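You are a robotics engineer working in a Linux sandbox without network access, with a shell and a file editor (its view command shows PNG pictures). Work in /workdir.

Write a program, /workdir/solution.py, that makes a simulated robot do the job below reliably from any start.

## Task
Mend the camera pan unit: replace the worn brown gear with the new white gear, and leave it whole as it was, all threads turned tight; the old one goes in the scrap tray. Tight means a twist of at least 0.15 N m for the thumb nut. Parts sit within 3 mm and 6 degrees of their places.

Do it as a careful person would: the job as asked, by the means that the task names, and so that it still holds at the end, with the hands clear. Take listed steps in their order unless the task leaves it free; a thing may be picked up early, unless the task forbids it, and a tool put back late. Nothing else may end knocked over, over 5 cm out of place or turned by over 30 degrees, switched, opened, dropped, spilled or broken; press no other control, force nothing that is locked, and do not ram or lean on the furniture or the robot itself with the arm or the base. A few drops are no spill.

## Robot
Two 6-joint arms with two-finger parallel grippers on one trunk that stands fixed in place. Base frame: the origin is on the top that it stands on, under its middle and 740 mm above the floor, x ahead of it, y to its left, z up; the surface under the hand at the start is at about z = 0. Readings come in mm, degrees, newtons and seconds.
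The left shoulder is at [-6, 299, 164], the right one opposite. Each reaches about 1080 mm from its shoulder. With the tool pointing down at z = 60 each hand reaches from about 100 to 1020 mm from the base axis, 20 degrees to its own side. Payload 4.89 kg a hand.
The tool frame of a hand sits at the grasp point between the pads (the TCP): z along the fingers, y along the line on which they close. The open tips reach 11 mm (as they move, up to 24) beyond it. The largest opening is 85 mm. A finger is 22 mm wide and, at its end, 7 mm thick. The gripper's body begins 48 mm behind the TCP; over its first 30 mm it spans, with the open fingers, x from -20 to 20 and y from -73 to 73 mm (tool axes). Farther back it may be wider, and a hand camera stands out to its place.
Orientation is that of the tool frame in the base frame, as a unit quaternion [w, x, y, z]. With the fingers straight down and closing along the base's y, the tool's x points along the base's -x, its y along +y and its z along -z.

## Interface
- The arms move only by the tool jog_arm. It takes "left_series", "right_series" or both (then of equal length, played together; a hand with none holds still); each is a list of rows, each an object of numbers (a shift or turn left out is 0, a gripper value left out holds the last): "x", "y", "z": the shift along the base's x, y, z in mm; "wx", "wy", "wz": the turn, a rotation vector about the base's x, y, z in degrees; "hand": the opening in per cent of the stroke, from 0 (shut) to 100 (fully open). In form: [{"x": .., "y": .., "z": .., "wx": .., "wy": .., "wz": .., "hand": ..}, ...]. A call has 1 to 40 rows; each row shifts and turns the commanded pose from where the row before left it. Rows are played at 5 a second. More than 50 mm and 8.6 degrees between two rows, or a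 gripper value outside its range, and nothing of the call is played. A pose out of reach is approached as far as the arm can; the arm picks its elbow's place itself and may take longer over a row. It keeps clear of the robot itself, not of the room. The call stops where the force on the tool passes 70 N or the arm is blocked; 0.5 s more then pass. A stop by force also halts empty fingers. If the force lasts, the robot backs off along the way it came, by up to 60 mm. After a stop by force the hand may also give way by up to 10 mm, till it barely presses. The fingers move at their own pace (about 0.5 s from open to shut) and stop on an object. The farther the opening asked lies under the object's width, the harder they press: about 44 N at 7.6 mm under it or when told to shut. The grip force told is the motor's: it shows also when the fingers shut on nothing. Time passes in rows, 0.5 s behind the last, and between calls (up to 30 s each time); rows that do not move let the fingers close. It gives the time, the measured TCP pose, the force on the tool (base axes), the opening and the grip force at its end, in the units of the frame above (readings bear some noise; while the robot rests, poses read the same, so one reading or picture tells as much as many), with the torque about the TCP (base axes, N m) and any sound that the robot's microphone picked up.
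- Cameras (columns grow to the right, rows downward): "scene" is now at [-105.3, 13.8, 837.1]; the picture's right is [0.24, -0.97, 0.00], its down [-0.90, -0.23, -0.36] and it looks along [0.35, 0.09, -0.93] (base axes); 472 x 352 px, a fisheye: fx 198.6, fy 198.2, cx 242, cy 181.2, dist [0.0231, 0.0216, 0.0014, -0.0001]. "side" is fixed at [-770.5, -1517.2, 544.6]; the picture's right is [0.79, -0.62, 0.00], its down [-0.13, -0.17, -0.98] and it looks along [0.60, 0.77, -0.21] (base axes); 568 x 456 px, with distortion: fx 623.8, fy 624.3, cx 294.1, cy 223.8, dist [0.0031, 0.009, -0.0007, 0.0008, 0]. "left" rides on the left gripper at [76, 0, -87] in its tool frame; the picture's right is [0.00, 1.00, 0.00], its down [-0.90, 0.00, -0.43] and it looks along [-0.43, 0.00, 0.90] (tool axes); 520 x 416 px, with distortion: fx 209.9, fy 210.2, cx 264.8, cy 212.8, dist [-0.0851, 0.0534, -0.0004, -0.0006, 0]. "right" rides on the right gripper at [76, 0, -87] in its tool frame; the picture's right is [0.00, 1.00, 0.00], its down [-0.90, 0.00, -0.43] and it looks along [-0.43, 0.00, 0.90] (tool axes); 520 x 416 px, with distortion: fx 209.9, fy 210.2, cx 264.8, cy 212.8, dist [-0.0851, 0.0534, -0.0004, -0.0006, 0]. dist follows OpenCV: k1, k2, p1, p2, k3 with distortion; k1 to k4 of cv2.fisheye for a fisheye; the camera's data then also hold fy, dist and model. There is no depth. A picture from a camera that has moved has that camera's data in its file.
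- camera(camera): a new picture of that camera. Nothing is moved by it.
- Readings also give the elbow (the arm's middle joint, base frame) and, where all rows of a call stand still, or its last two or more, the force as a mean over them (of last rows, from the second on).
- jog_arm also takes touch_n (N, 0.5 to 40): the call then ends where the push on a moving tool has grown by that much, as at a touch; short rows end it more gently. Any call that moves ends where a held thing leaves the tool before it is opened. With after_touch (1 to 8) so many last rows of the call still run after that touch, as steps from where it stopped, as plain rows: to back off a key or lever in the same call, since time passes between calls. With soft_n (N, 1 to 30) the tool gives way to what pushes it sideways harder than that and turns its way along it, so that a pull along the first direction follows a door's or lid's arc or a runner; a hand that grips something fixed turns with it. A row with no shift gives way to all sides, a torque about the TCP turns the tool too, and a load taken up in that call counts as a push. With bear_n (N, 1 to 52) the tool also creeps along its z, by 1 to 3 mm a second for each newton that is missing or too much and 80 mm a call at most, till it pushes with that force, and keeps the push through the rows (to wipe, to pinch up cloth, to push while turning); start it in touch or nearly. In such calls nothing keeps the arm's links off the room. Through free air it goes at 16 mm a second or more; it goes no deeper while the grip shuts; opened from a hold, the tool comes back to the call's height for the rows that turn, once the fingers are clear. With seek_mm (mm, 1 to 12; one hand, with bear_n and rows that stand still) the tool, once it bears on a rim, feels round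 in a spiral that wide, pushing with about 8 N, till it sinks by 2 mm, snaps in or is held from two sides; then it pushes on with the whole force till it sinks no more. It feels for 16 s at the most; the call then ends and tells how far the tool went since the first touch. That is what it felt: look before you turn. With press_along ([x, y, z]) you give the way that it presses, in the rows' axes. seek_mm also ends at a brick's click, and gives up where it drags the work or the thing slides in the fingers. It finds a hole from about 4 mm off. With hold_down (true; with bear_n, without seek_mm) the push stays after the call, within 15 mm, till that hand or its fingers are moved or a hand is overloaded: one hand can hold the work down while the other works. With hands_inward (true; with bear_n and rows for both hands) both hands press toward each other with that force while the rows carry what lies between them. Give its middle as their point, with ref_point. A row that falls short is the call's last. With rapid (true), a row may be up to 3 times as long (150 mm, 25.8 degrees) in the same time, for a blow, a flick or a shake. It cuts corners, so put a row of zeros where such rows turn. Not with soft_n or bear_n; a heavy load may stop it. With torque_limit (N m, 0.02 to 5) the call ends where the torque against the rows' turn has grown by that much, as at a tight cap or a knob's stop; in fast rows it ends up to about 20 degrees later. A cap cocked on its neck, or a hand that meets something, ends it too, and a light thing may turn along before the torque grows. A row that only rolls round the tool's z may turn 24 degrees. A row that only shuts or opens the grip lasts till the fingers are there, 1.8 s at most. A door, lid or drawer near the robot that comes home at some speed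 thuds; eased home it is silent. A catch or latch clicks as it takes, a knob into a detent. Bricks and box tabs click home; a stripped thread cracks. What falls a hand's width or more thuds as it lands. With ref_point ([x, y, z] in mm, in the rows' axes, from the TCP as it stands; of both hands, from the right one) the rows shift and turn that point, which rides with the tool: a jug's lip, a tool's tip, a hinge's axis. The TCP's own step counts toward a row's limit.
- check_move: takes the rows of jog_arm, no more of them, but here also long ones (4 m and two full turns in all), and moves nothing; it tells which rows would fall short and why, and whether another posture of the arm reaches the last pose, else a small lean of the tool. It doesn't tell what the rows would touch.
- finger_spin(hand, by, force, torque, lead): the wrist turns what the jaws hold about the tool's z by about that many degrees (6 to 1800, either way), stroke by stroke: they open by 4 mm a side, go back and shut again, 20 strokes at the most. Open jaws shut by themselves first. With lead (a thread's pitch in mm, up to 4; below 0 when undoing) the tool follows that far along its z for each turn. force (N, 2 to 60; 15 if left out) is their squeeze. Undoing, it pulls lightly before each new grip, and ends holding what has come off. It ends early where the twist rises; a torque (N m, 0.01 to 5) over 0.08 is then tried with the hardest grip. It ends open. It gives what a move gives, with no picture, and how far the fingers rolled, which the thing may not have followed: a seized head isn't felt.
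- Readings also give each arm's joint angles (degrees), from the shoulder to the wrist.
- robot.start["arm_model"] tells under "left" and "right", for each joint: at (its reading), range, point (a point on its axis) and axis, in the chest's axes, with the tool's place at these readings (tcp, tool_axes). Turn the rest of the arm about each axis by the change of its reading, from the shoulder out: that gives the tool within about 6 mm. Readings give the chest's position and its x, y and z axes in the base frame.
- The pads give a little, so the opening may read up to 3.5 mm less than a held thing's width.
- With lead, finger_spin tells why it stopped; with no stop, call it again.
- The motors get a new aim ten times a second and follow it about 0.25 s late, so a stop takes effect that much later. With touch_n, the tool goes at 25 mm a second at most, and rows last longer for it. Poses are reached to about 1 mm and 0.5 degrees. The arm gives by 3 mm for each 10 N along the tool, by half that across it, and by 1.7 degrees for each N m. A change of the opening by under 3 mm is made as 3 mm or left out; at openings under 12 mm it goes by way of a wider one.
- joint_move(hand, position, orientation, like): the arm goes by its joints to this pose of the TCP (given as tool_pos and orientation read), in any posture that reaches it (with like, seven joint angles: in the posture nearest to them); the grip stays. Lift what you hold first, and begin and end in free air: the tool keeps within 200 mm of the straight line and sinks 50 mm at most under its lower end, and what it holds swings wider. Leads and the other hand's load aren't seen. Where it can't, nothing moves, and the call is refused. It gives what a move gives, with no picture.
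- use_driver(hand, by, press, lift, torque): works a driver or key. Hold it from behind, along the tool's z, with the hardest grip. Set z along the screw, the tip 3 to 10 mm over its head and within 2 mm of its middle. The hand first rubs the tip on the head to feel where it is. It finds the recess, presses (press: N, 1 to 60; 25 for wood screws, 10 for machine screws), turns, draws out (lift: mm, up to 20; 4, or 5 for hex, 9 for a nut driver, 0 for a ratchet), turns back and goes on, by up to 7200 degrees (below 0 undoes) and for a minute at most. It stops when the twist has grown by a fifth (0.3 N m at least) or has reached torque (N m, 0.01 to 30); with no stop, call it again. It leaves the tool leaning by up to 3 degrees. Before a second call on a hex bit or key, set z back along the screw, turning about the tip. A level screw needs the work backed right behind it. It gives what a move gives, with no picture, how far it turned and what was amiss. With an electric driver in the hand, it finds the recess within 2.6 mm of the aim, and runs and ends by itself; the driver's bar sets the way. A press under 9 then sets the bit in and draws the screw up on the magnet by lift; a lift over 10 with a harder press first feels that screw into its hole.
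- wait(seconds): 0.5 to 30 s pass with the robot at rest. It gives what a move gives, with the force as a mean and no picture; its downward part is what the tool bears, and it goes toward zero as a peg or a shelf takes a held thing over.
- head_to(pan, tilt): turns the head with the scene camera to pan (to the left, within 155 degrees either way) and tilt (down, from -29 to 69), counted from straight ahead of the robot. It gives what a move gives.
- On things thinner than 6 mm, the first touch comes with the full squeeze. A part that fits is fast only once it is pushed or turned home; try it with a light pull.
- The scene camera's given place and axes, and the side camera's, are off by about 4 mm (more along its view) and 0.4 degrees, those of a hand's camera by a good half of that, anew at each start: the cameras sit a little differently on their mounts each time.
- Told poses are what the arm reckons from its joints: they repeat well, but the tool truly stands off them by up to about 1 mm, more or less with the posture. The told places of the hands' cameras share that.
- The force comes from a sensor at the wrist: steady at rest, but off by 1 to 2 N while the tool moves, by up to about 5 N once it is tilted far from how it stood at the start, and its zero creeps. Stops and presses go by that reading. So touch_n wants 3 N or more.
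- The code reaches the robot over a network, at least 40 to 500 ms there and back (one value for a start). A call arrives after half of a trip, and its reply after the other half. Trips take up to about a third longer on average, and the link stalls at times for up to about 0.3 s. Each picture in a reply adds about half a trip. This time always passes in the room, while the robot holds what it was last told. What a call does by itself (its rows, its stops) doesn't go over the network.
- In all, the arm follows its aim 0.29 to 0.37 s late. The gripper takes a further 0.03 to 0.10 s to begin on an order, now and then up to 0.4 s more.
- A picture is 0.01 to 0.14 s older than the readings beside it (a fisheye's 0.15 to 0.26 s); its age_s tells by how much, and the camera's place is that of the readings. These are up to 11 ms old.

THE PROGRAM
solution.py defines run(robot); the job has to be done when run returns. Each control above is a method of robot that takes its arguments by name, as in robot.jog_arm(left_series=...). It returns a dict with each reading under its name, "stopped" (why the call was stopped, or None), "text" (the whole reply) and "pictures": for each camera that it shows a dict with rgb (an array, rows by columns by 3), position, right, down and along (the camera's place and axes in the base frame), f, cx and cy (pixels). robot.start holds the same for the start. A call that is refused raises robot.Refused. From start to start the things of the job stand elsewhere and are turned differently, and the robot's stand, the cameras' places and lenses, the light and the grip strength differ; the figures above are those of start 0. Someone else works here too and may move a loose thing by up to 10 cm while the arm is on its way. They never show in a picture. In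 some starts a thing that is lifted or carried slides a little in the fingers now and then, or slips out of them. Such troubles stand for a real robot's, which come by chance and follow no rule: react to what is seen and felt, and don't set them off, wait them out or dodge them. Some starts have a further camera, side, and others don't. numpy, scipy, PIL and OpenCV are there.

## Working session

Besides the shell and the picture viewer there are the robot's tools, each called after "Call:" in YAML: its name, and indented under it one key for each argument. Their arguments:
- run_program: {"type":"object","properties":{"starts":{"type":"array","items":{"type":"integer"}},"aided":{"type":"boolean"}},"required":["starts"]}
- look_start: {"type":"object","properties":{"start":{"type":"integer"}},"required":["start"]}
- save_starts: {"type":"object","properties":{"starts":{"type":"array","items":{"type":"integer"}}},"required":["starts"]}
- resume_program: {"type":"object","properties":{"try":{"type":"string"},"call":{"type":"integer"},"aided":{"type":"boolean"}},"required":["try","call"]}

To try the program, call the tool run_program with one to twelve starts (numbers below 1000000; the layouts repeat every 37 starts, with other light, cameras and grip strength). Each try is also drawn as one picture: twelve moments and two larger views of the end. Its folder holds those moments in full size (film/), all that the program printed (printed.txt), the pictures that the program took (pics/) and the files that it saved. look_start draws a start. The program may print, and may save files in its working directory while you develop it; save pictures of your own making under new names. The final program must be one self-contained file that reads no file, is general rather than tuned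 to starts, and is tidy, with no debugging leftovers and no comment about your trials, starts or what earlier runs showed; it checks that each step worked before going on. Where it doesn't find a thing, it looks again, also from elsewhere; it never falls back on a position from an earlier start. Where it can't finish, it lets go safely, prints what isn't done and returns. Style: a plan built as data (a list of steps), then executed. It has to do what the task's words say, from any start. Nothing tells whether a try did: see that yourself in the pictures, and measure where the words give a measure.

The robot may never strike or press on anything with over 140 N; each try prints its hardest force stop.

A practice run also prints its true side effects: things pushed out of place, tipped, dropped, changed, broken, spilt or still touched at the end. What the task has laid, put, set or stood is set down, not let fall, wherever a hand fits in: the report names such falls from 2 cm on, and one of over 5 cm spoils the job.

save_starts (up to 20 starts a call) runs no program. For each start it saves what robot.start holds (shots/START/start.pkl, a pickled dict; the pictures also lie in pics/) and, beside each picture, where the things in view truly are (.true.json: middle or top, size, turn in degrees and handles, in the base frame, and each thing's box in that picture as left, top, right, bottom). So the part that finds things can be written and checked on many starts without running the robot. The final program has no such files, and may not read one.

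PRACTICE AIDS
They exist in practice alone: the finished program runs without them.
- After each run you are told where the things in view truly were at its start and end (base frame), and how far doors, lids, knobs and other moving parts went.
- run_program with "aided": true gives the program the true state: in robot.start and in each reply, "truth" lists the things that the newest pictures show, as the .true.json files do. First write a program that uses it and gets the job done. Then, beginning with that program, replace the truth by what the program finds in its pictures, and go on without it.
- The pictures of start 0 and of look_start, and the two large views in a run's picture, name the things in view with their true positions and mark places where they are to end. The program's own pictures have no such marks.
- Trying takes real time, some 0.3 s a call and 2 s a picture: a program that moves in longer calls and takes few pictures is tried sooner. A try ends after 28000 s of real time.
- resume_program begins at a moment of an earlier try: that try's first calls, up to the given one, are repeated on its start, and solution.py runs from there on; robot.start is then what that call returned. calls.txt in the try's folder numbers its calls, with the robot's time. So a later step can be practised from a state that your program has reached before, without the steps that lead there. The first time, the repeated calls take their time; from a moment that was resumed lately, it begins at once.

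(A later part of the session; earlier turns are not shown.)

```bash
cd /workdir && cat src/e_hand.py
```

```text
# ----------------------------------------------------------------------------------------- hands

TRAVEL = 185.0      # height of the TCP at which hand and load pass over the unit
FINGERS = 24.5      # how far the fingertips reach beyond the TCP
GREATEST_LEAN = 68.0


@dataclass(frozen=True)
class Hold:
    """How a part sits in the fingers."""
    part: Part
    turn: float             # yaw of the hand against the part
    depth: float            # how far the part's foot is below the TCP
    tilt: float = 0.0       # of a tumbled part, which is held across its disc
    makeshift: bool = False     # good only for getting the part out of a tight spot

    @property
    def lean(self):
        """The lean of the hand that brings the part back towards its foot."""
        return 0.0 if self.makeshift else min(self.tilt, GREATEST_LEAN)

    @property
    def width(self):
        return self.part.footprint.diameter if self.tilt else self.part.width

    @property
    def opening(self):
        return self.width + 16 if self.tilt else self.part.opening

    @property
    def play(self):
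        """How far the part may have slid down without leaving the fingers."""
        return self.part.height + FINGERS - self.depth


class Hand(Arm):
    """An arm with its camera and with what it holds, which keeps clear of the things on the bench."""

    def __init__(self, robot, side, bench):
        super().__init__(robot, side)
        self.bench = bench
        self.mount, self.calibrated, self.sighted = np.zeros(7), False, True
        self.hold = None
        self.turns_on_unit = {}
        self.view = None

    # Keeping clear

    def discs(self, points, yaws, opening, hold=None, lean=0.0):
        """Hand, load and (the last two) wrist at these poses, as upright discs: x, y, radius, height of the bottom."""
        balls = [(0, 0, 72, 24), (0, 0, 122, 44), (0, 0, 185, 55), (-78, 0, 90, 30)]
        for side in (-1, 1):
            balls += [(x, side * (opening / 2 + 3.5), 6 - FINGERS, 6) for x in (-6, 6)]
            balls += [(0, side * (opening / 2 + 16), 24, 16), (0, side * 52, 52, 22)]
        if hold:
            balls += [(*turned([u, v], -hold.turn), r - hold.depth, r) for u, v, r in hold.part.footprint.discs]
        balls = np.array(balls + [(0, 0, 245, 50)], float)
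        leaning = balls[:, :3] @ stance(0.0, lean).T
        centres = points[..., None, :] + at_height(turned(leaning[:, :2], np.asarray(yaws)[..., None]), leaning[:, 2])
        wrist = centres[..., -1, :]
        across = at_height(along(self.heading(wrist) + 90), 0.0)
        joint = wrist + 100 * unit(np.cross(wrist - points, across))
        centres = np.concatenate([centres, np.stack([joint, joint + self.sign * 127 * across], -2)], -2)
        radii = np.r_[balls[:, 3], 50, 55] + 0 * centres[..., 2]
        return np.stack([centres[..., 0], centres[..., 1], radii, centres[..., 2] - radii], -1)

    def choose(self, points, yaws, costs, room, roomy=20.0, lean=0.0):
        """The index of the cheapest of these poses that has room and is within reach."""
        usable = (room > 0) & self.spans(points) & (np.abs(self.twist(points, yaws)) < self.TWIST_LIMIT)
        if lean:
            usable &= self.spans(points[:, :2] + 245 * np.sin(np.radians(lean)) * along(yaws), 60.0)
        order = np.argsort(costs + 10 * np.maximum(roomy - room, 0), kind="stable")
        for i in order[usable[order]][:16]:
            if self.reaches(points[i], yaws[i], lean, TRAVEL):
                return i
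        raise OutOfReach(f"the {self.side} hand has no room or reach")

    def swing(self, points, yaws):
        """How far the wrist has to turn to get to these poses."""
        return np.abs(self.twist(points, yaws) - self.twist(self.aim, self.yaw))

    def rise(self):
        if self.pos[2] < TRAVEL - 20 and not self.lift_to(TRAVEL, step=30):
            self.check_load()
            raise Trouble("the hand was stopped as it rose")
        if self.lean > 5:
            self.move(self.aim, self.yaw)

    def travel(self, point, yaw, opening=None, lean=0.0):
        """Go up, across and down to a pose, by a detour if need be. A load is kept over bare ground if it can be."""
        self.rise()
        start, end = self.aim, at_height(point, max(point[2], TRAVEL))
        twists = self.twist(start, self.yaw), self.twist(end, yaw)
        housing = self.bench.poses[UNIT]
        spots = [*itertools.product(range(140, 381, 60), range(-300, 301, 100), (TRAVEL, 330)),
                 *housing.place(list(itertools.product((-150, -80, 0, 80, 150), (-90, 0, 90), [TRAVEL])))]
        vias = np.vstack([[*(start + end) / 2, np.mean(twists)], places(spots, twists)])
        paths = np.concatenate([np.linspace([*start, twists[0]], vias, 12, axis=1),
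                                np.linspace(vias, [*end, twists[1]], 12, axis=1)], 1)
        points = paths[..., :3]
        room = self.bench.room(self.discs(points, self.heading(points) + paths[..., 3], self.width, self.hold))
        exposed = np.maximum(1 - self.bench.gap(points) / 40, 0) * bool(self.hold)
        lengths = np.linalg.norm(np.gradient(points, axis=1), axis=-1)
        costs = (lengths * (1 + 3 * exposed) + 20 * np.maximum(12 - room, 0) + 1000 * ~self.spans(points)).sum(1)
        via = vias[costs.argmin()]
        stops = [(via[:3], self.heading(via[:3]) + via[3], opening)] if costs.argmin() else []
        stops += [(end, yaw, opening)] if point[2] < TRAVEL - 15 else []
        stops += [(end, yaw, opening, lean)] if lean else []
        for stop in stops + [(point, yaw, opening, lean)]:
            if not self.move(*stop):
                self.check_load()
                raise OutOfReach(f"the {self.side} hand did not get where it was sent")
        self.check_load()

    @property
    def gate(self):
        """The pose through which the hand comes to its work and leaves it."""
        return np.array([300.0, 100.0 * self.sign, 480.0]), -50.0 * self.sign

    def retire(self):
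        self.travel(*self.gate)
        self.rest()

    # Looking

    def picture(self):
        self.view = HandView(self.robot.camera(camera=self.side)["pictures"][self.side], self.pos, self.mount)
        return self.view

    def look(self, thing, pose, height, shun=None, aside=0.0):
        """Take a picture with the camera over a thing: across it if it is long, and not from the side `shun`."""
        turns, offsets = (grid.ravel() for grid in np.meshgrid(np.arange(0.0, 360, 30), [76.0, 30.0, -20.0, 120.0]))
        yaws = pose.yaw + turns
        points = at_height(pose.xy + offsets[:, None] * along(yaws) + aside * along(yaws + 90), height)
        costs = 2 * np.abs(76 - offsets) + 300 * (offsets > 76) + 0.1 * self.swing(points, yaws)
        if thing in (UNIT, PLATE):
            costs += 300 * (turns % 180 != 90)
        if shun is not None:
            costs += 500 * (np.abs(wrap(yaws - shun)) < 100)
        i = self.choose(points, yaws, costs, self.bench.room(self.discs(points, yaws, self.width)) - 2, 10.0)
        self.travel(points[i], yaws[i])
        return self.picture()

    def find(self, thing):
        """Measure where a thing is; search for it if it is not where it was."""
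        for guess in self.sightings(thing):
            with contextlib.suppress(OutOfReach):
                pose = self.measure(thing, guess)
                if pose:
                    self.bench.poses[thing] = pose
                    self.bench.strays.discard(thing)
                    return pose
        raise OutOfReach(f"the {thing.name} is not to be found")

    def sightings(self, thing):
        """Where a thing may be: where it was, then wherever views from higher up and farther off suggest."""
        bench, last, tried = self.bench, self.bench.poses[thing], []
        yield last
        bench.strays.add(thing)
        if thing in NUTS:
            yield replace(bench.poses[UNIT], z=HOUSING_TOP)
        spots = sorted(itertools.product((110, 310), range(-500, 501, 200)), key=lambda xy: np.hypot(*(xy - last.xy)))
        for spot in [last.xy, last.xy, *spots[:8]]:
            stand = Pose(*spot, last.yaw)
            with contextlib.suppress(OutOfReach):
                view = self.look(thing, stand, 280.0, shun=self.yaw)
                for _ in range(3):
                    seen = (bench.recognise if thing.period else bench.glimpse)(view, thing, stand, 280, tried)
                    if seen is None:
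                        break
                    tried.append(seen)
                    yield seen

    def measure(self, thing, guess):
        """Take a close look at a thing; None if it is not there. A stray round part may lie in any way."""
        bench = self.bench
        if thing in NUTS and guess.z > 30:
            return self.search_unit(thing)
        height = 135.0 if isinstance(thing, Part) and guess.z < 30 else TRAVEL - 10
        view = self.look(thing, guess, height)
        if thing in bench.strays and not thing.period:
            near = bench.glimpse(view, thing, guess, 40)
            if near is None:
                return None
            near = replace(near, z=near.z or self.floor_under(view, thing, near))
            views = [view] + [self.look(thing, near, height, self.yaw, aside=80.0) for _ in range(2)]
            guess = fit_body(views, thing, near, lambda points: bench.vacant(points, thing, near.z))
            if guess is None or guess.tilt or near.z > 30:
                return guess
            view = self.look(thing, guess, height)
        seen = bench.recognise(view, thing, guess, 20)
        if seen is None or thing.outline is None:
            return seen
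        if isinstance(thing, Part) and guess.z < 15:
            seen = replace(seen, z=self.floor_under(view, thing, seen))
        measured, share = fit_outline(view, thing, seen)
        return measured if share > 0.45 else None

    def search_unit(self, nut):
        """Where a loose nut stands on the plate or the housing, grey on grey: it is told by its bore."""
        housing = self.bench.poses[UNIT]
        views = [self.look(UNIT, housing, TRAVEL - 10, self.yaw, aside) for aside in (50.0, 50.0, -50.0, -50.0)]
        chart = Chart(housing.xy, 115, 0.7)
        for area, z in (PLATE.footprint, PLATE.seat + PLATE.height), (UNIT.footprint, HOUSING_TOP):
            allowed = area.covers(housing.local(chart.points)) & (self.bench.gap(chart.points, 9.0, z + 1, [nut]) > 0)
            seen, score = chart.match(views, NUT_BORE, [0.0], z, allowed)
            if score > 0.7:
                return seen
        return None

    def floor_under(self, view, part, pose):
        """The height of what a part stands on; if that is a tray, the tray is placed afresh as well."""
        around = replace(part.footprint, band=14)
        for thing, colour in ((SPARES_TRAY, "blue"), (SCRAP_TRAY, "red")):
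            if colour_share(view, colour, around, 0.0, pose) > 0.5:
                self.bench.poses[thing] = self.bench.recognise(view, thing, self.bench.poses[thing], 170) or pose
                return TRAY_FLOOR
        return 0.0

    def calibrate(self):
        """Work out how the camera sits on the hand from pictures of the housing taken from all sides."""
        pose = self.bench.poses[UNIT]
        views = []
        for shun in (None, self.yaw, None):
            views.append(self.look(UNIT, pose, 290.0, shun))
            seen = self.bench.recognise(views[-1], UNIT, pose, 170)
            if seen:
                break
        else:
            raise Trouble("the pan unit is not to be found")
        self.bench.poses[UNIT] = pose = fit_outline(views[-1], UNIT, seen, 6.0)[0]
        views = views[-1:]
        stands = [(90, -40), (90, 40), (-90, -40), (-90, 40), (0, -26), (180, 26)]
        stands = [(pose.place([u, 0, TRAVEL - 10]) + at_height(76 * along(pose.yaw + turn), 0), pose.yaw + turn)
                  for turn, u in stands]
        for point, yaw in sorted(stands, key=lambda stand: self.twist(*stand)):
            room = self.bench.room(self.discs(point[None], [yaw], self.width))
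            try:
                self.choose(point[None], np.array([yaw]), 0.0, room - 8)
            except OutOfReach:
                continue
            self.travel(point, yaw)
            views.append(self.picture())
        if len(views) < 3:
            raise OutOfReach(f"the {self.side} hand cannot look at the unit from enough sides")
        self.mount, self.bench.poses[UNIT] = fit_mount(views, UNIT, pose)
        self.calibrated = True

    # Handling

    def check_load(self):
        """Notice a part that has left the fingers; it will be looked for below the hand."""
        hold = self.hold
        if hold and self.width < hold.width - 4:
            self.hold = None
            self.bench.lose(hold.part, Pose(*self.pos[:2], self.yaw - hold.turn))
            raise Trouble(f"the {hold.part.name} slipped out of the fingers")

    def plate_shift(self):
        """How far ahead of the TCP the middle of the held plate is, measured on its end under the camera."""
        view, centred = self.picture(), Pose(*self.pos[:2], self.yaw, self.pos[2] - self.hold.depth)
        end = replace(PLATE, outline=PLATE.outline[PLATE.outline[:, 3] < -0.5])
        beyond = misfit(view, *find_edges(view, end, centred, 9.0), centred)
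        return -np.median(beyond) if len(beyond) > 3 else 0.0

    def feel_down(self, z, step=2.0):
        """Go down to a height, or until the hand or its load touches something; tells whether it did."""
        return not self.lift_to(z, step=step, touch_n=3.5)

    def feel_top(self, part):
        """Touch a part on the unit with shut fingers, to make sure that it is all the way down."""
        top = part.seat + part.height + FINGERS
        self.lift_to(top + 16)
        self.set_opening(0.0)
        home = self.feel_down(top - 4, step=1.5) and abs(self.pos[2] - top) < 2.0
        self.rise()
        if not home:
            raise Trouble(f"the {part.name} is not down in its place")

    def straddle(self, part, pose, on_pin):
        """Bring the open fingers down on both sides of a part, turned if possible as they will have to be later."""
        depth = max(part.grip, FINGERS - 1 - pose.z + TRAY_FLOOR * (0 < pose.z < 10))
        point, top = pose.place([0, 0, depth]), max(pose.z + part.height, part.pin * on_pin)
        proper, makeshift = part.turns if on_pin or part.period else range(0, 360, 20), ()
        if part is STUDY_CAMERA and not on_pin:
            makeshift = 0, 180
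        elif pose.tilt:
            heights = pose.place(part.rims)[..., 2]
            depth, top = FINGERS + 1, heights.max()
            point = at_height(pose.place(part.rims[0]).mean(0), heights.min() + depth)
            if pose.tilt < 180:
                proper, makeshift = (180, 168, 192), (0, 12, -12)
        holds = [Hold(part, turn, depth, pose.tilt, turn in makeshift) for turn in (*proper, *makeshift)]
        turns = np.array([hold.turn for hold in holds], float)
        points, yaws = np.tile(point, (len(turns), 1)), pose.yaw + turns
        costs = 0.1 * self.swing(points, yaws) + 1000 * np.isin(turns, makeshift)
        if pose.tilt or part.fit != "thread":
            costs += 0.3 * np.abs(wrap(2 * turns))
        if not pose.tilt and part.fit != "thread":
            costs += 0.3 * np.abs(wrap(turns - self.turns_on_unit.get(part, turns)))
        ignore = [part, UNIT, *self.bench.seated] if on_pin else [part]
        i = self.choose(points, yaws, costs, self.bench.room(self.discs(points, yaws, holds[0].opening), ignore))
        self.travel(at_height(point, top + FINGERS + 8), yaws[i], holds[i].opening)
        self.move(point, yaws[i], step=4.0, touch_n=5.0)
        if self.pos[2] > point[2] + (5.0 if pose.tilt or pose.z > 30 and not on_pin else 1.5):
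            raise Trouble(f"the fingers met something on their way down to the {part.name}")
        if on_pin:
            self.turns_on_unit[part] = turns[i]
        return holds[i]

    def grip(self, hold):
        self.set_opening(0.0)
        if abs(self.width - hold.width) > 2.5:
            raise Trouble(f"the fingers did not close on the {hold.part.name}")
        self.hold = hold

    def let_go(self):
        self.set_opening(self.hold.opening)
        self.hold = None
```

```bash
cd /workdir && cat src/f_job.py
```

```text
# --------------------------------------------------------------------------------------- the job

TIGHTENING_TORQUE = 0.25
THREAD_PITCH = 1.0
TRESTLE_SPAN = 0.7      # how far apart the nuts stand under the waiting plate, as a share of how far the studs do


class Job:
    """The steps of the plan. Each goes on from the state that it finds, so it can be tried again."""

    def __init__(self, robot):
        self.robot, self.bench = robot, Bench()
        self.hands = [Hand(robot, side, self.bench) for side in ("left", "right")]
        self.hand = None
        self.balks = collections.Counter()
        self.parked = set()
        self.trestle = None
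        self.views = []

    # Steps

    def survey(self):
        """Fold the arms away and find the things on the bench; each new attempt adds other views."""
        pan, twist = [(0, 0), (25, 50), (-25, -50)][len(self.views) // 3 % 3]
        for hand in sorted(self.hands, key=lambda hand: hand.radius(hand.pos)):
            if hand.pos[2] < 500:
                hand.move(at_height(hand.pos, 520.0), hand.yaw, hand.STROKE)
            hand.rest(twist)
        self.robot.head_to(pan=pan, tilt=69)
        self.views += [View(self.robot.camera(camera=name)["pictures"][name]) for name in ("scene", "left", "right")]
        if not any(view.usable for view in self.views[-2:]):
            raise Trouble("both hand cameras are dark")
        self.bench.survey([view for view in self.views if view.usable])
        for hand, view in zip(self.hands, self.views[-2:]):
            hand.sighted = view.usable
            hand.elbow_room = hand.sign * self.bench.middle + MAT_LENGTH / 2 + 15

    def find_room_for(self, plate):
        """Choose where the plate is to wait. It will lie across the nuts, so that the fingers get well round it."""
        self.engage(plate, [])
        options, costs = self.mat_places()
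        for nut in NUTS:
            feet = options + np.pad(TRESTLE_SPAN * nut.u * along(options[:, 3]), ((0, 0), (0, 2)))
            room = np.max([self.room_at(Hold(nut, turn, nut.grip), feet)[2] for turn in (0, 90, 180, 270)], 0)
            costs += 1000 * ((room < 5) | ~self.hand.spans(feet, 15.0))
        self.trestle = self.best_place(Hold(plate, 0.0, FINGERS), options, costs, on_mat=True)

    def take_off(self, part):
        """Take a part off the unit and set it down nearby."""
        if part not in self.parked:
            self.engage(part, [self.bench.seat(other) for other in self.bench.seated])
            self.take(part)
            self.park()

    def scrap(self, part):
        """Take a part off the unit and stand it in the scrap tray."""
        self.engage(part, [self.bench.poses[SCRAP_TRAY]])
        tray = self.find(SCRAP_TRAY)
        self.take(part)
        spots = tray.place(at_height(list(itertools.product(range(-40, 41, 20), range(-30, 31, 15))), TRAY_FLOOR))
        options = places(spots, range(0, 360, 30))
        self.set_down(self.best_place(self.hand.hold, options, np.linalg.norm(options[:, :2] - tray.xy, axis=1)))
        pose = self.find(part)
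        if pose.tilt or pose.z < 1 or Box(100, 80).distance(self.bench.poses[SCRAP_TRAY].local(pose.xy)) > 0:
            raise Trouble(f"the {part.name} is not in the scrap tray")

    def put_on(self, part):
        """Fetch a part, fit it on its pin and see that it is there."""
        self.engage(part, [self.bench.seat(part)])
        if part not in self.bench.seated:
            self.find(UNIT)
            self.take(part)
            self.fit(part)
        self.find(UNIT)
        colours, z, area, _ = part.pattern[0]
        if colour_share(self.looker.view, colours, area, z, self.bench.seat(part)) < 0.4:
            self.bench.lose(part, replace(self.bench.seat(part), z=0.0))
            raise Trouble(f"the {part.name} is not to be seen on its pin")

    def tighten(self, nut):
        """Run a nut down its stud until it is tight, and feel that it has come all the way down."""
        self.put_on(nut)
        hand, loose = self.hand, replace(self.bench.seat(nut), z=nut.rest + 1)
        hold = hand.straddle(nut, loose, on_pin=True)
        try:
            hand.grip(hold)
        except Trouble:
            self.bench.lose(nut, replace(loose, z=0.0))
            raise
        hand.let_go()
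        for _ in range(6):
            hand.spin(by=1800, lead=THREAD_PITCH, torque=TIGHTENING_TORQUE, force=15)
            if hand.stopped:
                break
        if "torque asked for" not in (hand.stopped or ""):
            raise Trouble(f"the {nut.name} did not come tight")
        hand.feel_top(nut)

    def withdraw(self):
        """Take the working hand away. A load that it could find no place for is lowered where it is."""
        hand = self.hand
        if hand:
            if hand.hold:
                hand.feel_down(0.0, step=4.0)
                hand.let_go()
            hand.retire()
            self.hand = None

    # What the steps are made of

    def use(self, hand):
        if hand is not self.hand:
            self.withdraw()
            self.hand = hand
            hand.move(*hand.gate)
        return hand

    def engage(self, part, goals):
        """Put the hand to work that is best placed to take a part and to get to the goals."""
        def merit(hand):
            trays = sum(hand.spans(self.bench.poses[thing].xy) for thing in (SPARES_TRAY, SCRAP_TRAY))
            return (hand.spans(self.bench.place_of(part).xy), -self.balks[hand, part],
                    all(hand.spans(goal.xy) for goal in goals), hand.sighted, part in hand.turns_on_unit,
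                    hand is self.hand, trays, hand.radius(self.bench.poses[UNIT].xy))

        return self.use(max(self.hands, key=merit))

    @property
    def looker(self):
        return max(self.hands, key=lambda hand: (hand.sighted, hand is self.hand))

    def find(self, thing):
        """Measure a thing with the working hand's camera, or with the other hand's if that one is dark."""
        worker, looker = self.hand, self.use(self.looker)
        if not looker.calibrated:
            looker.calibrate()
        pose = looker.find(thing)
        self.use(worker)
        return pose

    def take(self, part):
        """Take a part off its pin or up from the bench. One that lies badly is first stood on open mat."""
        bench = self.bench
        if part in bench.seated | bench.fallen_on_pin:
            self.find(UNIT)
            bench.fallen_on_pin.discard(part)
            return self.pick(part, replace(bench.seat(part), z=part.seat if part in bench.seated else part.rest), True)
        for _ in range(5):
            pose = self.find(part)
            self.pick(part, pose, False)
            hold = self.hand.hold
            if not (hold.tilt or hold.makeshift or pose.z > 30):
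                return
            options, costs = self.mat_places()
            costs -= 10 * np.minimum(bench.gap(options, 110.0, 70.0), 0)
            self.set_down(self.best_place(hold, options, costs, on_mat=True))
            self.parked.discard(part)
            bench.strays.add(part)
        raise Trouble(f"the {part.name} will not stand on its foot")

    def pick(self, part, pose, on_pin):
        hand, bench = self.hand, self.bench
        bench.strays.add(part)
        hold = hand.straddle(part, pose, on_pin)
        if on_pin and part.fit == "thread":
            for _ in range(6):
                hand.spin(by=-1800, lead=-THREAD_PITCH, torque=0.6, force=20)
                if hand.stopped:
                    break
            if "come off" not in (hand.stopped or ""):
                raise Trouble(f"the {part.name} did not come off its stud")
        hand.grip(hold)
        for group in (bench.seated, bench.strays, self.parked):
            group.discard(part)
        bench.poses.pop(part, None)
        if pose.z > 30:
            hand.lift_to(part.pin + hold.depth + 3, step=4.0)
        hand.check_load()
        hand.rise()

    def mat_places(self):
        """Places on bare mat, and what speaks against each: near the unit and within reach of both arms is best."""
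        spots = at_height(Chart((260, 0), 440, 20).points.reshape(-1, 2), 0.0)
        spots = spots[(np.abs(spots[:, 0] - 250) < 180) & (self.bench.chart.value(self.bench.bare, spots) > 25)]
        options = places(spots[self.hand.spans(spots, 15.0)], range(0, 360, 30))
        costs = np.linalg.norm(options[:, :2] - self.bench.poses[UNIT].xy, axis=1)
        for hand in self.hands:
            costs += np.clip(320 - hand.radius(options), 0, 100) + 100 * ~hand.spans(options)
        return options, costs

    def room_at(self, hold, options, on_mat=False, ignore=()):
        """Poses of the hand that set a part down at these places (x, y, z, yaw), and the room that they have."""
        hand, bench = self.hand, self.bench
        points, yaws = options[:, :3] + [0, 0, hold.depth], options[:, 3] + hold.turn
        discs = hand.discs(points, yaws, hold.opening, hold, hold.lean)
        room = np.minimum(bench.room(discs, ignore), discs[:, -1, 3] - 70) - 5
        if on_mat:
            clear = np.where(discs[..., 2] < 40, 20.0, 90.0)
            gaps = np.maximum(bench.chart.value(bench.bare, discs) - discs[..., 2], discs[..., 3] - clear)
            room = np.minimum(room, gaps.min(-1))
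        return points, yaws, room

    def best_place(self, hold, options, costs=0.0, **surroundings):
        points, yaws, room = self.room_at(hold, options, **surroundings)
        costs = costs + 0.2 * self.hand.swing(points, yaws)
        x, y, z, yaw = options[self.hand.choose(points, yaws, costs, room, 25.0, hold.lean)]
        return Pose(x, y, yaw, z)

    def park(self):
        """Set the held part down: nuts and plate as their trestle, anything else on a free spot of the mat."""
        hold, trestle = self.hand.hold, self.trestle
        feet = {nut: trestle.place([TRESTLE_SPAN * nut.u, 0, 0]) for nut in NUTS} if trestle else {}
        standing = [nut for nut in feet if nut in self.parked
                    and np.linalg.norm(self.bench.poses[nut].xy - feet[nut][:2]) < 6]
        place = None
        with contextlib.suppress(OutOfReach):
            if hold.part in feet and not hold.tilt:
                place = self.best_place(hold, places([feet[hold.part]], range(0, 360, 30)))
            elif hold.part is PLATE and len(standing) == 2:
                top = trestle.place([0, 0, MOTOR_NUT.height])
                place = self.best_place(hold, places([top], [trestle.yaw, trestle.yaw + 180]), ignore=NUTS)
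        self.set_down(place or self.best_place(hold, *self.mat_places(), on_mat=True))

    def set_down(self, place):
        """Lower the held part until it, or the fingertips, touch the ground, and let go."""
        hand, bench, hold = self.hand, self.bench, self.hand.hold
        height = max(place.z + hold.depth, FINGERS - 2)
        hand.travel(at_height(place.xy, height + hold.play + 8), place.yaw + hold.turn, lean=hold.lean)
        touched = hand.feel_down(height - 14, step=3.0)
        hand.check_load()
        if not touched or hand.pos[2] > height + hold.play:
            bench.bare[np.linalg.norm(bench.chart.points - place.xy, axis=-1) < 50] = 0.0
            if hold.part in (PLATE, *NUTS):
                self.trestle = None
            raise Trouble(f"the {hold.part.name} did not meet the ground where it should")
        bench.poses[hold.part] = Pose(*hand.pos[:2], hand.yaw - hold.turn, place.z)
        (bench.strays if hold.tilt else self.parked).add(hold.part)
        hand.let_go()
        hand.rise()

    def fit(self, part):
        """Slide the held part down its pin; snap it home if it is a push fit."""
        hand, bench, hold = self.hand, self.bench, self.hand.hold
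        seat = bench.seat(part)
        turns = np.array([hold.turn] if part.period else part.turns, float)
        points, yaws = np.tile(seat.place([0, 0, hold.depth]), (len(turns), 1)), seat.yaw + turns
        costs = 0.1 * hand.swing(points, yaws) + (part.fit != "thread") * np.abs(wrap(turns - hold.turn))
        i = hand.choose(points, yaws, costs, bench.room(hand.discs(points, yaws, part.opening), [UNIT, *bench.seated]))
        on_tip, resting, seated = (height + hold.depth for height in (part.pin, part.rest, part.seat))
        hand.travel(at_height(seat.xy, on_tip + hold.play + 6), yaws[i])
        shift = hand.plate_shift() if part is PLATE and hand.sighted else 0.0
        hand.move(at_height(seat.xy - shift * along(yaws[i]), on_tip + hold.play + 2), yaws[i], within=0.8)
        for force in (4, 4, 5, 6, 7, 8):
            touched = hand.feel_down(seated - 6, step=1.0 if part is PLATE else 1.5)
            hand.check_load()
            if hand.pos[2] < resting + 2:
                break
            if part is PLATE or hand.pos[2] < on_tip - 4:
                hand.press(force, rows=10, soft_n=1)
            else:
                hand.press(5, seek_mm=4)
        hand.check_load()
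        home = touched and hand.pos[2] < resting + 2
        if home and part.fit == "snap":
            hand.press(20, rows=12)
            if "snap" not in hand.text and hand.pos[2] > seated + 2:
                hand.press(22, seek_mm=3)
            hand.check_load()
            home = "snap" in hand.text or hand.pos[2] < seated + 2
        if touched and (home or hand.pos[2] < on_tip - 4):
            hand.let_go()
            if home:
                bench.seated.add(part)
            else:
                bench.lose(part, replace(seat, z=0.0))
        if not home:
            raise Trouble(f"the {part.name} does not go down its pin")
        hand.rise()

    def recover(self):
        """After a mishap: get the hand free and up, with any load set down."""
        hand = self.hand
        if hand is None:
            return
        if hand.hold:
            hand.lift_to(max(hand.pos[2], TRAVEL), step=5.0)
            hand.check_load()
            self.bench.strays.add(hand.hold.part)
            self.park()
        else:
            if hand.width < 50:
                hand.set_opening(hand.width + 14)
            hand.rise()


PLAN = [
    (Job.survey,),
    (Job.take_off, STUDY_CAMERA),
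    (Job.find_room_for, PLATE),
    (Job.take_off, OUTPUT_NUT),
    (Job.take_off, MOTOR_NUT),
    (Job.take_off, PLATE),
    (Job.take_off, SPACER),
    (Job.take_off, BRASS_GEAR),
    (Job.take_off, BLUE_GEAR),
    (Job.scrap, WORN_GEAR),
    (Job.put_on, NEW_GEAR),
    (Job.put_on, BLUE_GEAR),
    (Job.put_on, BRASS_GEAR),
    (Job.put_on, SPACER),
    (Job.put_on, PLATE),
    (Job.put_on, MOTOR_NUT),
    (Job.tighten, MOTOR_NUT),
    (Job.put_on, OUTPUT_NUT),
    (Job.tighten, OUTPUT_NUT),
    (Job.put_on, STUDY_CAMERA),
    (Job.withdraw,),
]
ATTEMPTS = 8


def describe(step):
    action, *things = step
    return " ".join([action.__name__.replace("_", " "), *(f"the {thing.name}" for thing in things)])


def attempt(job, action, *things):
    """Run an action; tells whether it worked, and prints why if it did not."""
    try:
        action(job, *things)
        return True
    except (Trouble, job.robot.Refused) as trouble:
        print(f"{describe((action, *things))}: {trouble}")
        if isinstance(trouble, OutOfReach):
            job.balks.update((job.hand, thing) for thing in things)
        return False


def carry_out(job, step):
    """Try a step until it works, getting clear of each mishap in between; tells whether it did."""
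    for _ in range(ATTEMPTS):
        if attempt(job, *step):
            return True
        if not any(attempt(job, Job.recover) for _ in range(ATTEMPTS)):
            break
    return False


def run(robot):
    job = Job(robot)
    for number, step in enumerate(PLAN):
        if not carry_out(job, step):
            attempt(job, Job.withdraw)
            print("Not done:", "; ".join(map(describe, PLAN[number:-1])))
            return
    print("The worn gear is in the scrap tray, and the unit is whole again with the new gear in it.")
```

```bash
cd /workdir && cat src/d_find.py
```

```text
# ------------------------------------------------------------------------- the things of the job

@dataclass(frozen=True)
class Box:
    """A rectangle in a thing's own frame, or the band of width `band` around it."""
    length: float
    width: float
    u: float = 0.0
    v: float = 0.0
    band: float = 0.0

    @property
    def reach(self):
        return np.hypot(abs(self.u) + self.length / 2, abs(self.v) + self.width / 2) + self.band

    @property
    def discs(self):
        """A row of (u, v, radius) that covers it."""
        ends = (self.length - self.width / 2) / 2
        return [(self.u + u, self.v, 0.6 * self.width) for u in np.linspace(-ends, ends, 2 + int(ends / 13))]

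    def distance(self, points):
        beyond = np.abs(points - [self.u, self.v]) - [self.length / 2, self.width / 2]
        return np.linalg.norm(np.maximum(beyond, 0), axis=-1)

    def covers(self, points):
        distance = self.distance(points)
        return (distance > 0) & (distance <= self.band) if self.band else distance == 0


@dataclass(frozen=True)
class Disc:
    """A disc in a thing's own frame, or the band of width `band` around it."""
    diameter: float
    u: float = 0.0
    v: float = 0.0
    band: float = 0.0

    @property
    def reach(self):
        return np.hypot(self.u, self.v) + self.diameter / 2 + self.band

    @property
    def discs(self):
        return [(self.u, self.v, self.diameter / 2)]

    def distance(self, points):
        return np.maximum(np.linalg.norm(points - [self.u, self.v], axis=-1) - self.diameter / 2, 0)

    covers = Box.covers


@dataclass(frozen=True, eq=False)
class Thing:
    """The room that a thing takes up and how it looks, in its own frame."""
    name: str
    blocks: list            # (area, top)
    pattern: list           # (colours, height, area, weight): how it is told from other things
    period: float           # the turn after which it looks the same again; 0 if it is round
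    outline: object         # its sharp edges, by which it is measured

    @property
    def height(self):
        return max(top for _, top in self.blocks)

    @property
    def footprint(self):
        return self.blocks[0][0]

    @property
    def colours(self):
        return self.pattern[0][0]

    @property
    def hue(self):
        return self.colours.split()[0].replace("light", "grey")

    @property
    def dark(self):
        return self is UNIT


@dataclass(frozen=True, eq=False)
class Part(Thing):
    """A part of the unit, which sits on a pin: an axle, a stud or the output shaft."""
    u: float                # where its pin stands along the unit
    pin: float              # height of the pin's tip
    rest: float             # height of its foot when it lies loosely on the pin
    seat: float             # height of its foot when it is home
    grip: float             # height of the TCP above its foot
    width: float            # what the fingers read when they hold it
    opening: float          # the opening with which they come and go
    turns: tuple            # yaws of the hand against the unit at which there is room for the fingers
    fit: str = "loose"      # or "thread" or "snap"
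    cylinders: tuple = ()   # for a round part: (diameter, bottom, top), the widest first

    def rims(self):
        """Points on the two rims of each of its cylinders."""
        return np.array([np.vstack([circle(size, z)[:, :3] for z in ends]) for size, *ends in self.cylinders])


GROUND = "mat blue red"     # the colours of the mat and of the trays


def tray(name, colour):
    rims = [Box(140, 4, v=v) for v in (-58, 58)] + [Box(4, 120, u=u) for u in (-68, 68)]
    pattern = [(colour, 12, Box(140, 120), 1.0), (colour, 12, Box(146, 126, band=16), -0.7),
               ("mat", 0, Box(156, 136, band=20), 0.3)]
    return Thing(name, [(rim, 18) for rim in rims], pattern, 180, None)


def round_part(name, colours, *cylinders, **placing):
    diameter, _, face = cylinders[0]
    around = Disc(diameter + 5, band=6)
    pattern = [(colours, face, Disc(diameter - 3), 1.0), (colours, face, around, -1.0), (GROUND, face, around, 0.5)]
    blocks = [(Disc(size), top) for size, _, top in cylinders]
    return Part(name, blocks, pattern, 0, circle(diameter + 1, face), cylinders=cylinders, **placing)


def gear(name, colours, diameter, u, seat, height=22, grip=31.5, width=12):
    return round_part(name, colours, (diameter, 0, 5), (width, 0, height), u=u, pin=83, rest=seat, seat=seat,
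                      grip=grip, width=width, opening=30, turns=ACROSS)


def nut(name, u):
    return round_part(name, "grey", (22, 7, 18), (14, 0, 7), u=u, pin=96, rest=89.5, seat=83,
                      grip=27.6, width=21.8, opening=34, turns=tuple(range(0, 360, 30)), fit="thread")


def housing_outline():
    """The housing's top edges, less those that the plate or the study camera's lens may hide."""
    pieces = rectangle(188, 78, 44, corner=1, pitch=3)
    u, v = pieces[:, :2].T
    return pieces[(np.abs(v) > 27) & ~((u > 20) & (u < 75) & (v < 0))]


ACROSS = (0, 20, -20, 40, -40, 180, 160, -160, 140, -140)
LEAFLET_LEAN = 0.49
TRAY_FLOOR = 4.0
HOUSING_TOP = 44.0
MAT_LENGTH = 1230.0

UNIT = Thing("pan unit", [(Box(190, 80), 44), *[(Disc(14, u), 96) for u in (-78, 78)],
                          *[(Disc(6, u), 83) for u in (-27, 2, 33)]],
             [("mat", 44, Box(190, 80), -1.0), ("mat", 30, Box(200, 90, band=15), 1.0),
              ("dark", 44, Box(186, 10, v=33), 0.5), ("dark", 44, Box(186, 10, v=-33), 0.5)],
             360, housing_outline())
WHOLE_UNIT = UNIT.pattern + [("light", 84, Box(180, 36), 1.0), ("light", 144, Box(40, 30, u=33), 0.3)]
SPARES_TRAY, SCRAP_TRAY = tray("spares tray", "blue"), tray("scrap tray", "red")
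LEAFLET = Thing("leaflet", [(Box(440, 220 - LEAFLET_LEAN * z, v=98 + LEAFLET_LEAN * z / 2), z + 30) for z in range(0, 241, 30)],
                [("mat", 0, Box(420, 90, v=50), -1.0), ("mat", 0, Box(420, 30, v=-20), 1.0),
                 ("light", 0, Box(420, 24, v=16), 0.5), ("light", 180, Box(420, 24, v=180 * LEAFLET_LEAN), 0.5),
                 ("mat", 0, Box(24, 60, u=228, v=30), 0.3), ("mat", 0, Box(24, 60, u=-228, v=30), 0.3)],
                360, None)
ROBOT = Thing("robot", [(Box(150, 60, u=-5), 100), (Disc(116), 55), (Disc(44, u=-20), 900),
                        (Disc(160, u=60, v=420), 190), (Disc(160, u=60, v=-420), 190)], [], 360, None)

WORN_GEAR = gear("worn brown gear", "brown", 40, u=-27, seat=46)
NEW_GEAR = gear("new white gear", "light", 40, u=-27, seat=46)
BLUE_GEAR = gear("blue gear", "blue", 44, u=2, seat=54)
BRASS_GEAR = gear("brass output gear", "brown", 48, u=33, seat=62, height=50, grip=45, width=14)
SPACER = round_part("spacer", "brown red", (13, 0, 9), u=-27, pin=83, rest=68, seat=68, grip=25.5, width=13,
                    opening=28, turns=ACROSS)
NUTS = MOTOR_NUT, OUTPUT_NUT = nut("thumb nut at the motor end", -78), nut("thumb nut at the output end", 78)
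NUT_BORE = [("dark", 18, Disc(5), 1.0), ("dark", 18, Disc(9, band=5), -1.0)]
PLATE = Part("bearing plate", [(Box(184, 40), 6)],
             [("light", 6, Box(180, 36), 1.0), ("light", 6, Box(188, 44, band=8), -0.7),
              (GROUND, 6, Box(188, 44, band=8), 0.5),
              ("light", 6, Disc(9, u=33), -0.2), ("light", 6, Disc(9, u=-33, v=8), 0.2)],
             360, rectangle(184, 40, 6, corner=2, pitch=3),
             u=0, pin=112, rest=78, seat=78, grip=10, width=40, opening=55, turns=(0, 180))
STUDY_CAMERA = Part("study camera", [(Box(46, 46, v=-6), 43)],
                    [("light", 43, Box(42, 30), 1.0), ("light", 43, Box(48, 36, band=6), -0.7),
                     ("dark", 32, Box(16, 8, v=-23), 0.4)],
                    360, rectangle(43, 31, 42, corner=5, pitch=3),
                    u=33, pin=112, rest=111, seat=101, grip=38, width=44, opening=64, turns=(90, -90), fit="snap")


# -------------------------------------------------------------------------------- finding things

class Chart:
    """A square grid on the bench, on which pictures are laid out as seen from above."""

    def __init__(self, centre, half, pitch):
        self.pitch = pitch
        steps = pitch * np.arange(-np.ceil(half / pitch), np.ceil(half / pitch) + 1)
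        self.points = np.stack(np.meshgrid(steps + centre[0], steps + centre[1], indexing="ij"), -1)

    def layer(self, views, colours, z):
        """How much of these colours the views show at height z; for the mat, whether any view does."""
        seen = np.array([v.sample(at_height(self.points, z), sum(v.colours[c] for c in colours.split()))
                         for v in views])
        if colours == "mat":
            return np.nan_to_num(seen).max(0)
        return np.nansum(seen, 0) / np.maximum(np.isfinite(seen).sum(0), 1)

    def value(self, layer, points):
        cells = (np.asarray(points)[..., :2] - self.points[0, 0]) / self.pitch
        return ndimage.map_coordinates(layer, np.moveaxis(cells, -1, 0), order=1)

    def within(self, radius, pose, tried):
        """The points within a radius of a pose, less those close to poses that have been tried."""
        distances = np.array([np.linalg.norm(self.points - place.xy, axis=-1) for place in (pose, *tried)])
        return (distances[0] < radius) & (distances[1:] > 20).all(0)

    def match(self, views, pattern, yaws, floor=0.0, allowed=1.0):
        """The pose at which a pattern fits best, and its score, which is one for a perfect fit."""
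        layers = [self.layer(views, colours, floor + z).astype(np.float32) for colours, z, _, _ in pattern]
        stencil = Chart((0, 0), max(area.reach for _, _, area, _ in pattern), self.pitch).points
        best = None, -np.inf
        for yaw in yaws:
            score = 0.0
            for layer, (_, _, area, weight) in zip(layers, pattern):
                kernel = area.covers(turned(stencil, -yaw)).astype(np.float32)
                score += weight * cv2.filter2D(layer, -1, kernel / kernel.sum(), borderType=cv2.BORDER_CONSTANT)
            score = cv2.GaussianBlur(score, (0, 0), 0.7) * allowed / sum(max(weight, 0) for *_, weight in pattern)
            if score.max() > best[1]:
                best = Pose(*self.points[np.unravel_index(score.argmax(), score.shape)], yaw, floor), score.max()
        return best


def colour_share(view, colours, area, z, pose):
    """How much of an area, at height z of a thing at this pose, shows these colours."""
    points = Chart((0, 0), area.reach, 1.0).points
    points = pose.place(at_height(points[area.covers(points)], z))
    return np.nan_to_num(view.sample(points, sum(view.colours[c] for c in colours.split()))).mean()


def fit_body(views, part, near, allowed):
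    """The pose, upright or tumbled, in which a round part explains the patches of its colour; None if in none.

    Its lower walls take on the colour of the ground, so that it seems to float a little.
    """
    size, level = part.footprint.diameter, near.z + part.height / 2
    chart = Chart(near.xy, 30 + size, size / 36)
    patches = [chart.layer([view], part.colours, level) * allowed(chart.points) > 0.5 for view in views]

    def posed(tilt, yaw, x, y, bottom):
        points = Pose(0, 0, yaw, 0, tilt).place(part.rims).reshape(-1, 3)
        return Pose(*([x, y] - points.mean(0)[:2]), yaw, bottom - points[:, 2].min(), tilt)

    def shadows(p):
        """The part as each view would show it, with its colour bled outwards by the last parameter."""
        rims = posed(*p[:-1]).place(part.rims)
        rims += p[-1] * unit(rims - rims.mean(1, keepdims=True))
        for view in views:
            cells = (view.on_plane(view.rays(rims), level)[..., :2] - chart.points[0, 0]) / chart.pitch
            shadow = np.zeros(chart.points.shape[:2], np.uint8)
            for rim in np.int32(16 * cells[..., ::-1]):
                cv2.fillConvexPoly(shadow, cv2.convexHull(rim), 1, shift=4)
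            yield shadow > 0

    def misses(p):
        """Less for a better fit. The two level poses get a bonus, as they have fewer ways to adapt."""
        count = sum(np.count_nonzero(shadow) - 2 * np.count_nonzero(shadow & patch)
                    for shadow, patch in zip(shadows(p), patches))
        return count * {0: 1.055, 180: 1.08}.get(p[0], 1.0)

    ways = [((0, 0), (0, 0)), ((180, 180), (0, 0)), *[((40, 150), (yaw, yaw + 70)) for yaw in range(0, 360, 60)]]
    bottoms = near.z + 2, near.z + (45 if near.z > 30 else 7)
    box = [*(near.xy[:, None] + [-0.4 * size, 0.4 * size]), bottoms, (-1, 2)]
    fits = [differential_evolution(misses, [*way, *box], popsize=8, maxiter=40, polish=False, seed=0) for way in ways]
    best = min(fits, key=lambda fit: fit.fun).x
    inside, around = np.mean([(patch[shadow].mean(), patch[ndimage.binary_dilation(shadow, None, 10) ^ shadow].mean())
                              for shadow, patch in zip(shadows(best), patches)], 0)
    tilt, yaw, x, y, bottom, _ = best
    if part is SPACER and tilt > 90:
        tilt, yaw = 180 - tilt, yaw + 180
    bottom = max(bottom - 3, near.z) if near.z > 30 else near.z
    return posed(tilt, yaw, x, y, bottom) if inside > 0.6 and around < 0.3 else None


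class Bench:
    """What is known of where things are."""

    def __init__(self):
        self.poses = {ROBOT: Pose(0.0, 0.0)}
        self.seated = {STUDY_CAMERA, MOTOR_NUT, OUTPUT_NUT, PLATE, SPACER, BRASS_GEAR, BLUE_GEAR, WORN_GEAR}
        self.strays, self.fallen_on_pin = set(), set()
        self.chart = Chart((120, 0), 640, 5)
        self.bare, self.ground, self.middle = None, None, 0.0

    def survey(self, views):
        """Find the large things and the mat: its middle, how bare each spot is, and where a stray part can lie."""
        strip = Chart((250, 0), 800, 5)
        share = strip.layer(views, "mat", 0.0)[np.abs(strip.points[:, 0, 0] - 250) < 60].mean(0)
        beyond = np.abs(strip.points[0, :, 1]) - MAT_LENGTH / 2
        self.middle = strip.points[0, np.convolve(share, -np.sign(beyond) * (np.abs(beyond) < 50), "same").argmax(), 1]
        mat = ndimage.median_filter(self.chart.layer(views, "mat", 0.0), 3) > 0.5
        self.bare = ndimage.distance_transform_edt(mat) * self.chart.pitch
        amid_mat = np.minimum(ndimage.uniform_filter(mat.astype(float), 45) / 0.5, 1.0)
        for thing, pattern, step, allowed in [(UNIT, WHOLE_UNIT, 6, amid_mat), (LEAFLET, LEAFLET.pattern, 4, 1.0),
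                                              (SPARES_TRAY, SPARES_TRAY.pattern, 10, 1.0),
                                              (SCRAP_TRAY, SCRAP_TRAY.pattern, 10, 1.0)]:
            self.poses[thing], score = self.chart.match(views, pattern, np.arange(0, thing.period, step), 0.0, allowed)
            if score < 0.5:
                raise Trouble(f"the {thing.name} is not to be seen")
        self.poses[NEW_GEAR] = replace(self.poses[SPARES_TRAY], z=TRAY_FLOOR)
        near = [area.distance(self.poses[thing].local(self.chart.points)) < 60
                for thing in (UNIT, SPARES_TRAY, SCRAP_TRAY) for area, _ in thing.blocks]
        self.ground = 1.0 * ((mat | np.any(near, 0)) & (self.chart.points[..., 0] > 40))

    def seat(self, part):
        housing = self.poses[UNIT]
        return Pose(*(housing.xy + part.u * along(housing.yaw)), housing.yaw, part.seat)

    def place_of(self, thing):
        return self.seat(thing) if thing in self.seated else self.poses[thing]

    def lose(self, part, pose):
        """Note where a part left the fingers; near its pin it may well have landed on that."""
        self.poses[part] = pose
        self.seated.discard(part)
        self.strays.add(part)
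        if np.linalg.norm(pose.xy - self.seat(part).xy) < 80:
            self.fallen_on_pin.add(part)

    def room(self, discs, ignore=()):
        """The gap that upright discs (x, y, radius, bottom) leave to everything: the least in each row."""
        gap = np.full(discs.shape[:-2], np.inf)
        for thing in (self.poses.keys() | self.seated) - set(ignore):
            pose = self.place_of(thing)
            points = pose.local(discs)
            for area, top in thing.blocks:
                gaps = np.maximum(area.distance(points) - discs[..., 2], discs[..., 3] - pose.z - top)
                gap = np.minimum(gap, gaps.min(-1))
        return gap

    def gap(self, points, radius=0.0, bottom=0.0, ignore=()):
        """The gap that one upright disc leaves at each of these points."""
        points = points[..., None, :2]
        return self.room(np.concatenate([points, np.full_like(points, [radius, bottom])], -1), ignore)

    def vacant(self, points, thing, z=0.0):
        """Where a part could lie at about this height without being taken for something else."""
        free = np.ones(points.shape[:-1], bool)
        for other in (self.poses.keys() | self.seated) - {thing, SPARES_TRAY, SCRAP_TRAY}:
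            pose = self.place_of(other)
            if isinstance(thing, Part) and (other.hue == thing.hue if isinstance(other, Part) else z < 30):
                for area, top in other.blocks:
                    free &= (area.distance(pose.local(points)) > 0) | (pose.z + top < z)
        return free

    def recognise(self, view, thing, pose, radius, tried=()):
        """Where a picture shows a thing standing, within a radius of a pose; None if nowhere."""
        reach = max(area.reach for _, _, area, _ in thing.pattern)
        turns = [0] if radius < 30 else np.arange(-90, 91, 4) if thing is UNIT else np.arange(0, thing.period, 5)
        chart = Chart(pose.xy, radius + reach, 1.0 if reach < 40 else 2.5)
        allowed = chart.within(radius, pose, tried) & self.vacant(chart.points, thing)
        seen, score = chart.match([view], thing.pattern, pose.yaw + np.array(turns), pose.z, allowed)
        return seen if score > (0.7 if radius < 30 else 0.6) else None

    def glimpse(self, view, part, pose, radius, tried=()):
        """Where a picture shows a patch that may be a round part, however it lies: on the ground or on the housing."""
        size = part.footprint.diameter
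        chart = Chart(pose.xy, radius + size, size / 12)
        pattern = [(part.colours, 8, Disc(0.8 * size), 1.0), (part.colours, 8, Disc(1.5 * size + 4, band=6), -1.0)]
        floors = {0.0: self.chart.value(self.ground, chart.points) > 0}
        if part not in NUTS:
            floors[HOUSING_TOP] = UNIT.footprint.distance(self.poses[UNIT].local(chart.points)) < 5
        seen, score = max((chart.match([view], pattern, [0.0], z, floor & chart.within(radius, pose, tried)
                                       & self.vacant(chart.points, part, z)) for z, floor in floors.items()),
                          key=lambda match: match[1])
        return seen if score > 0.4 else None
```

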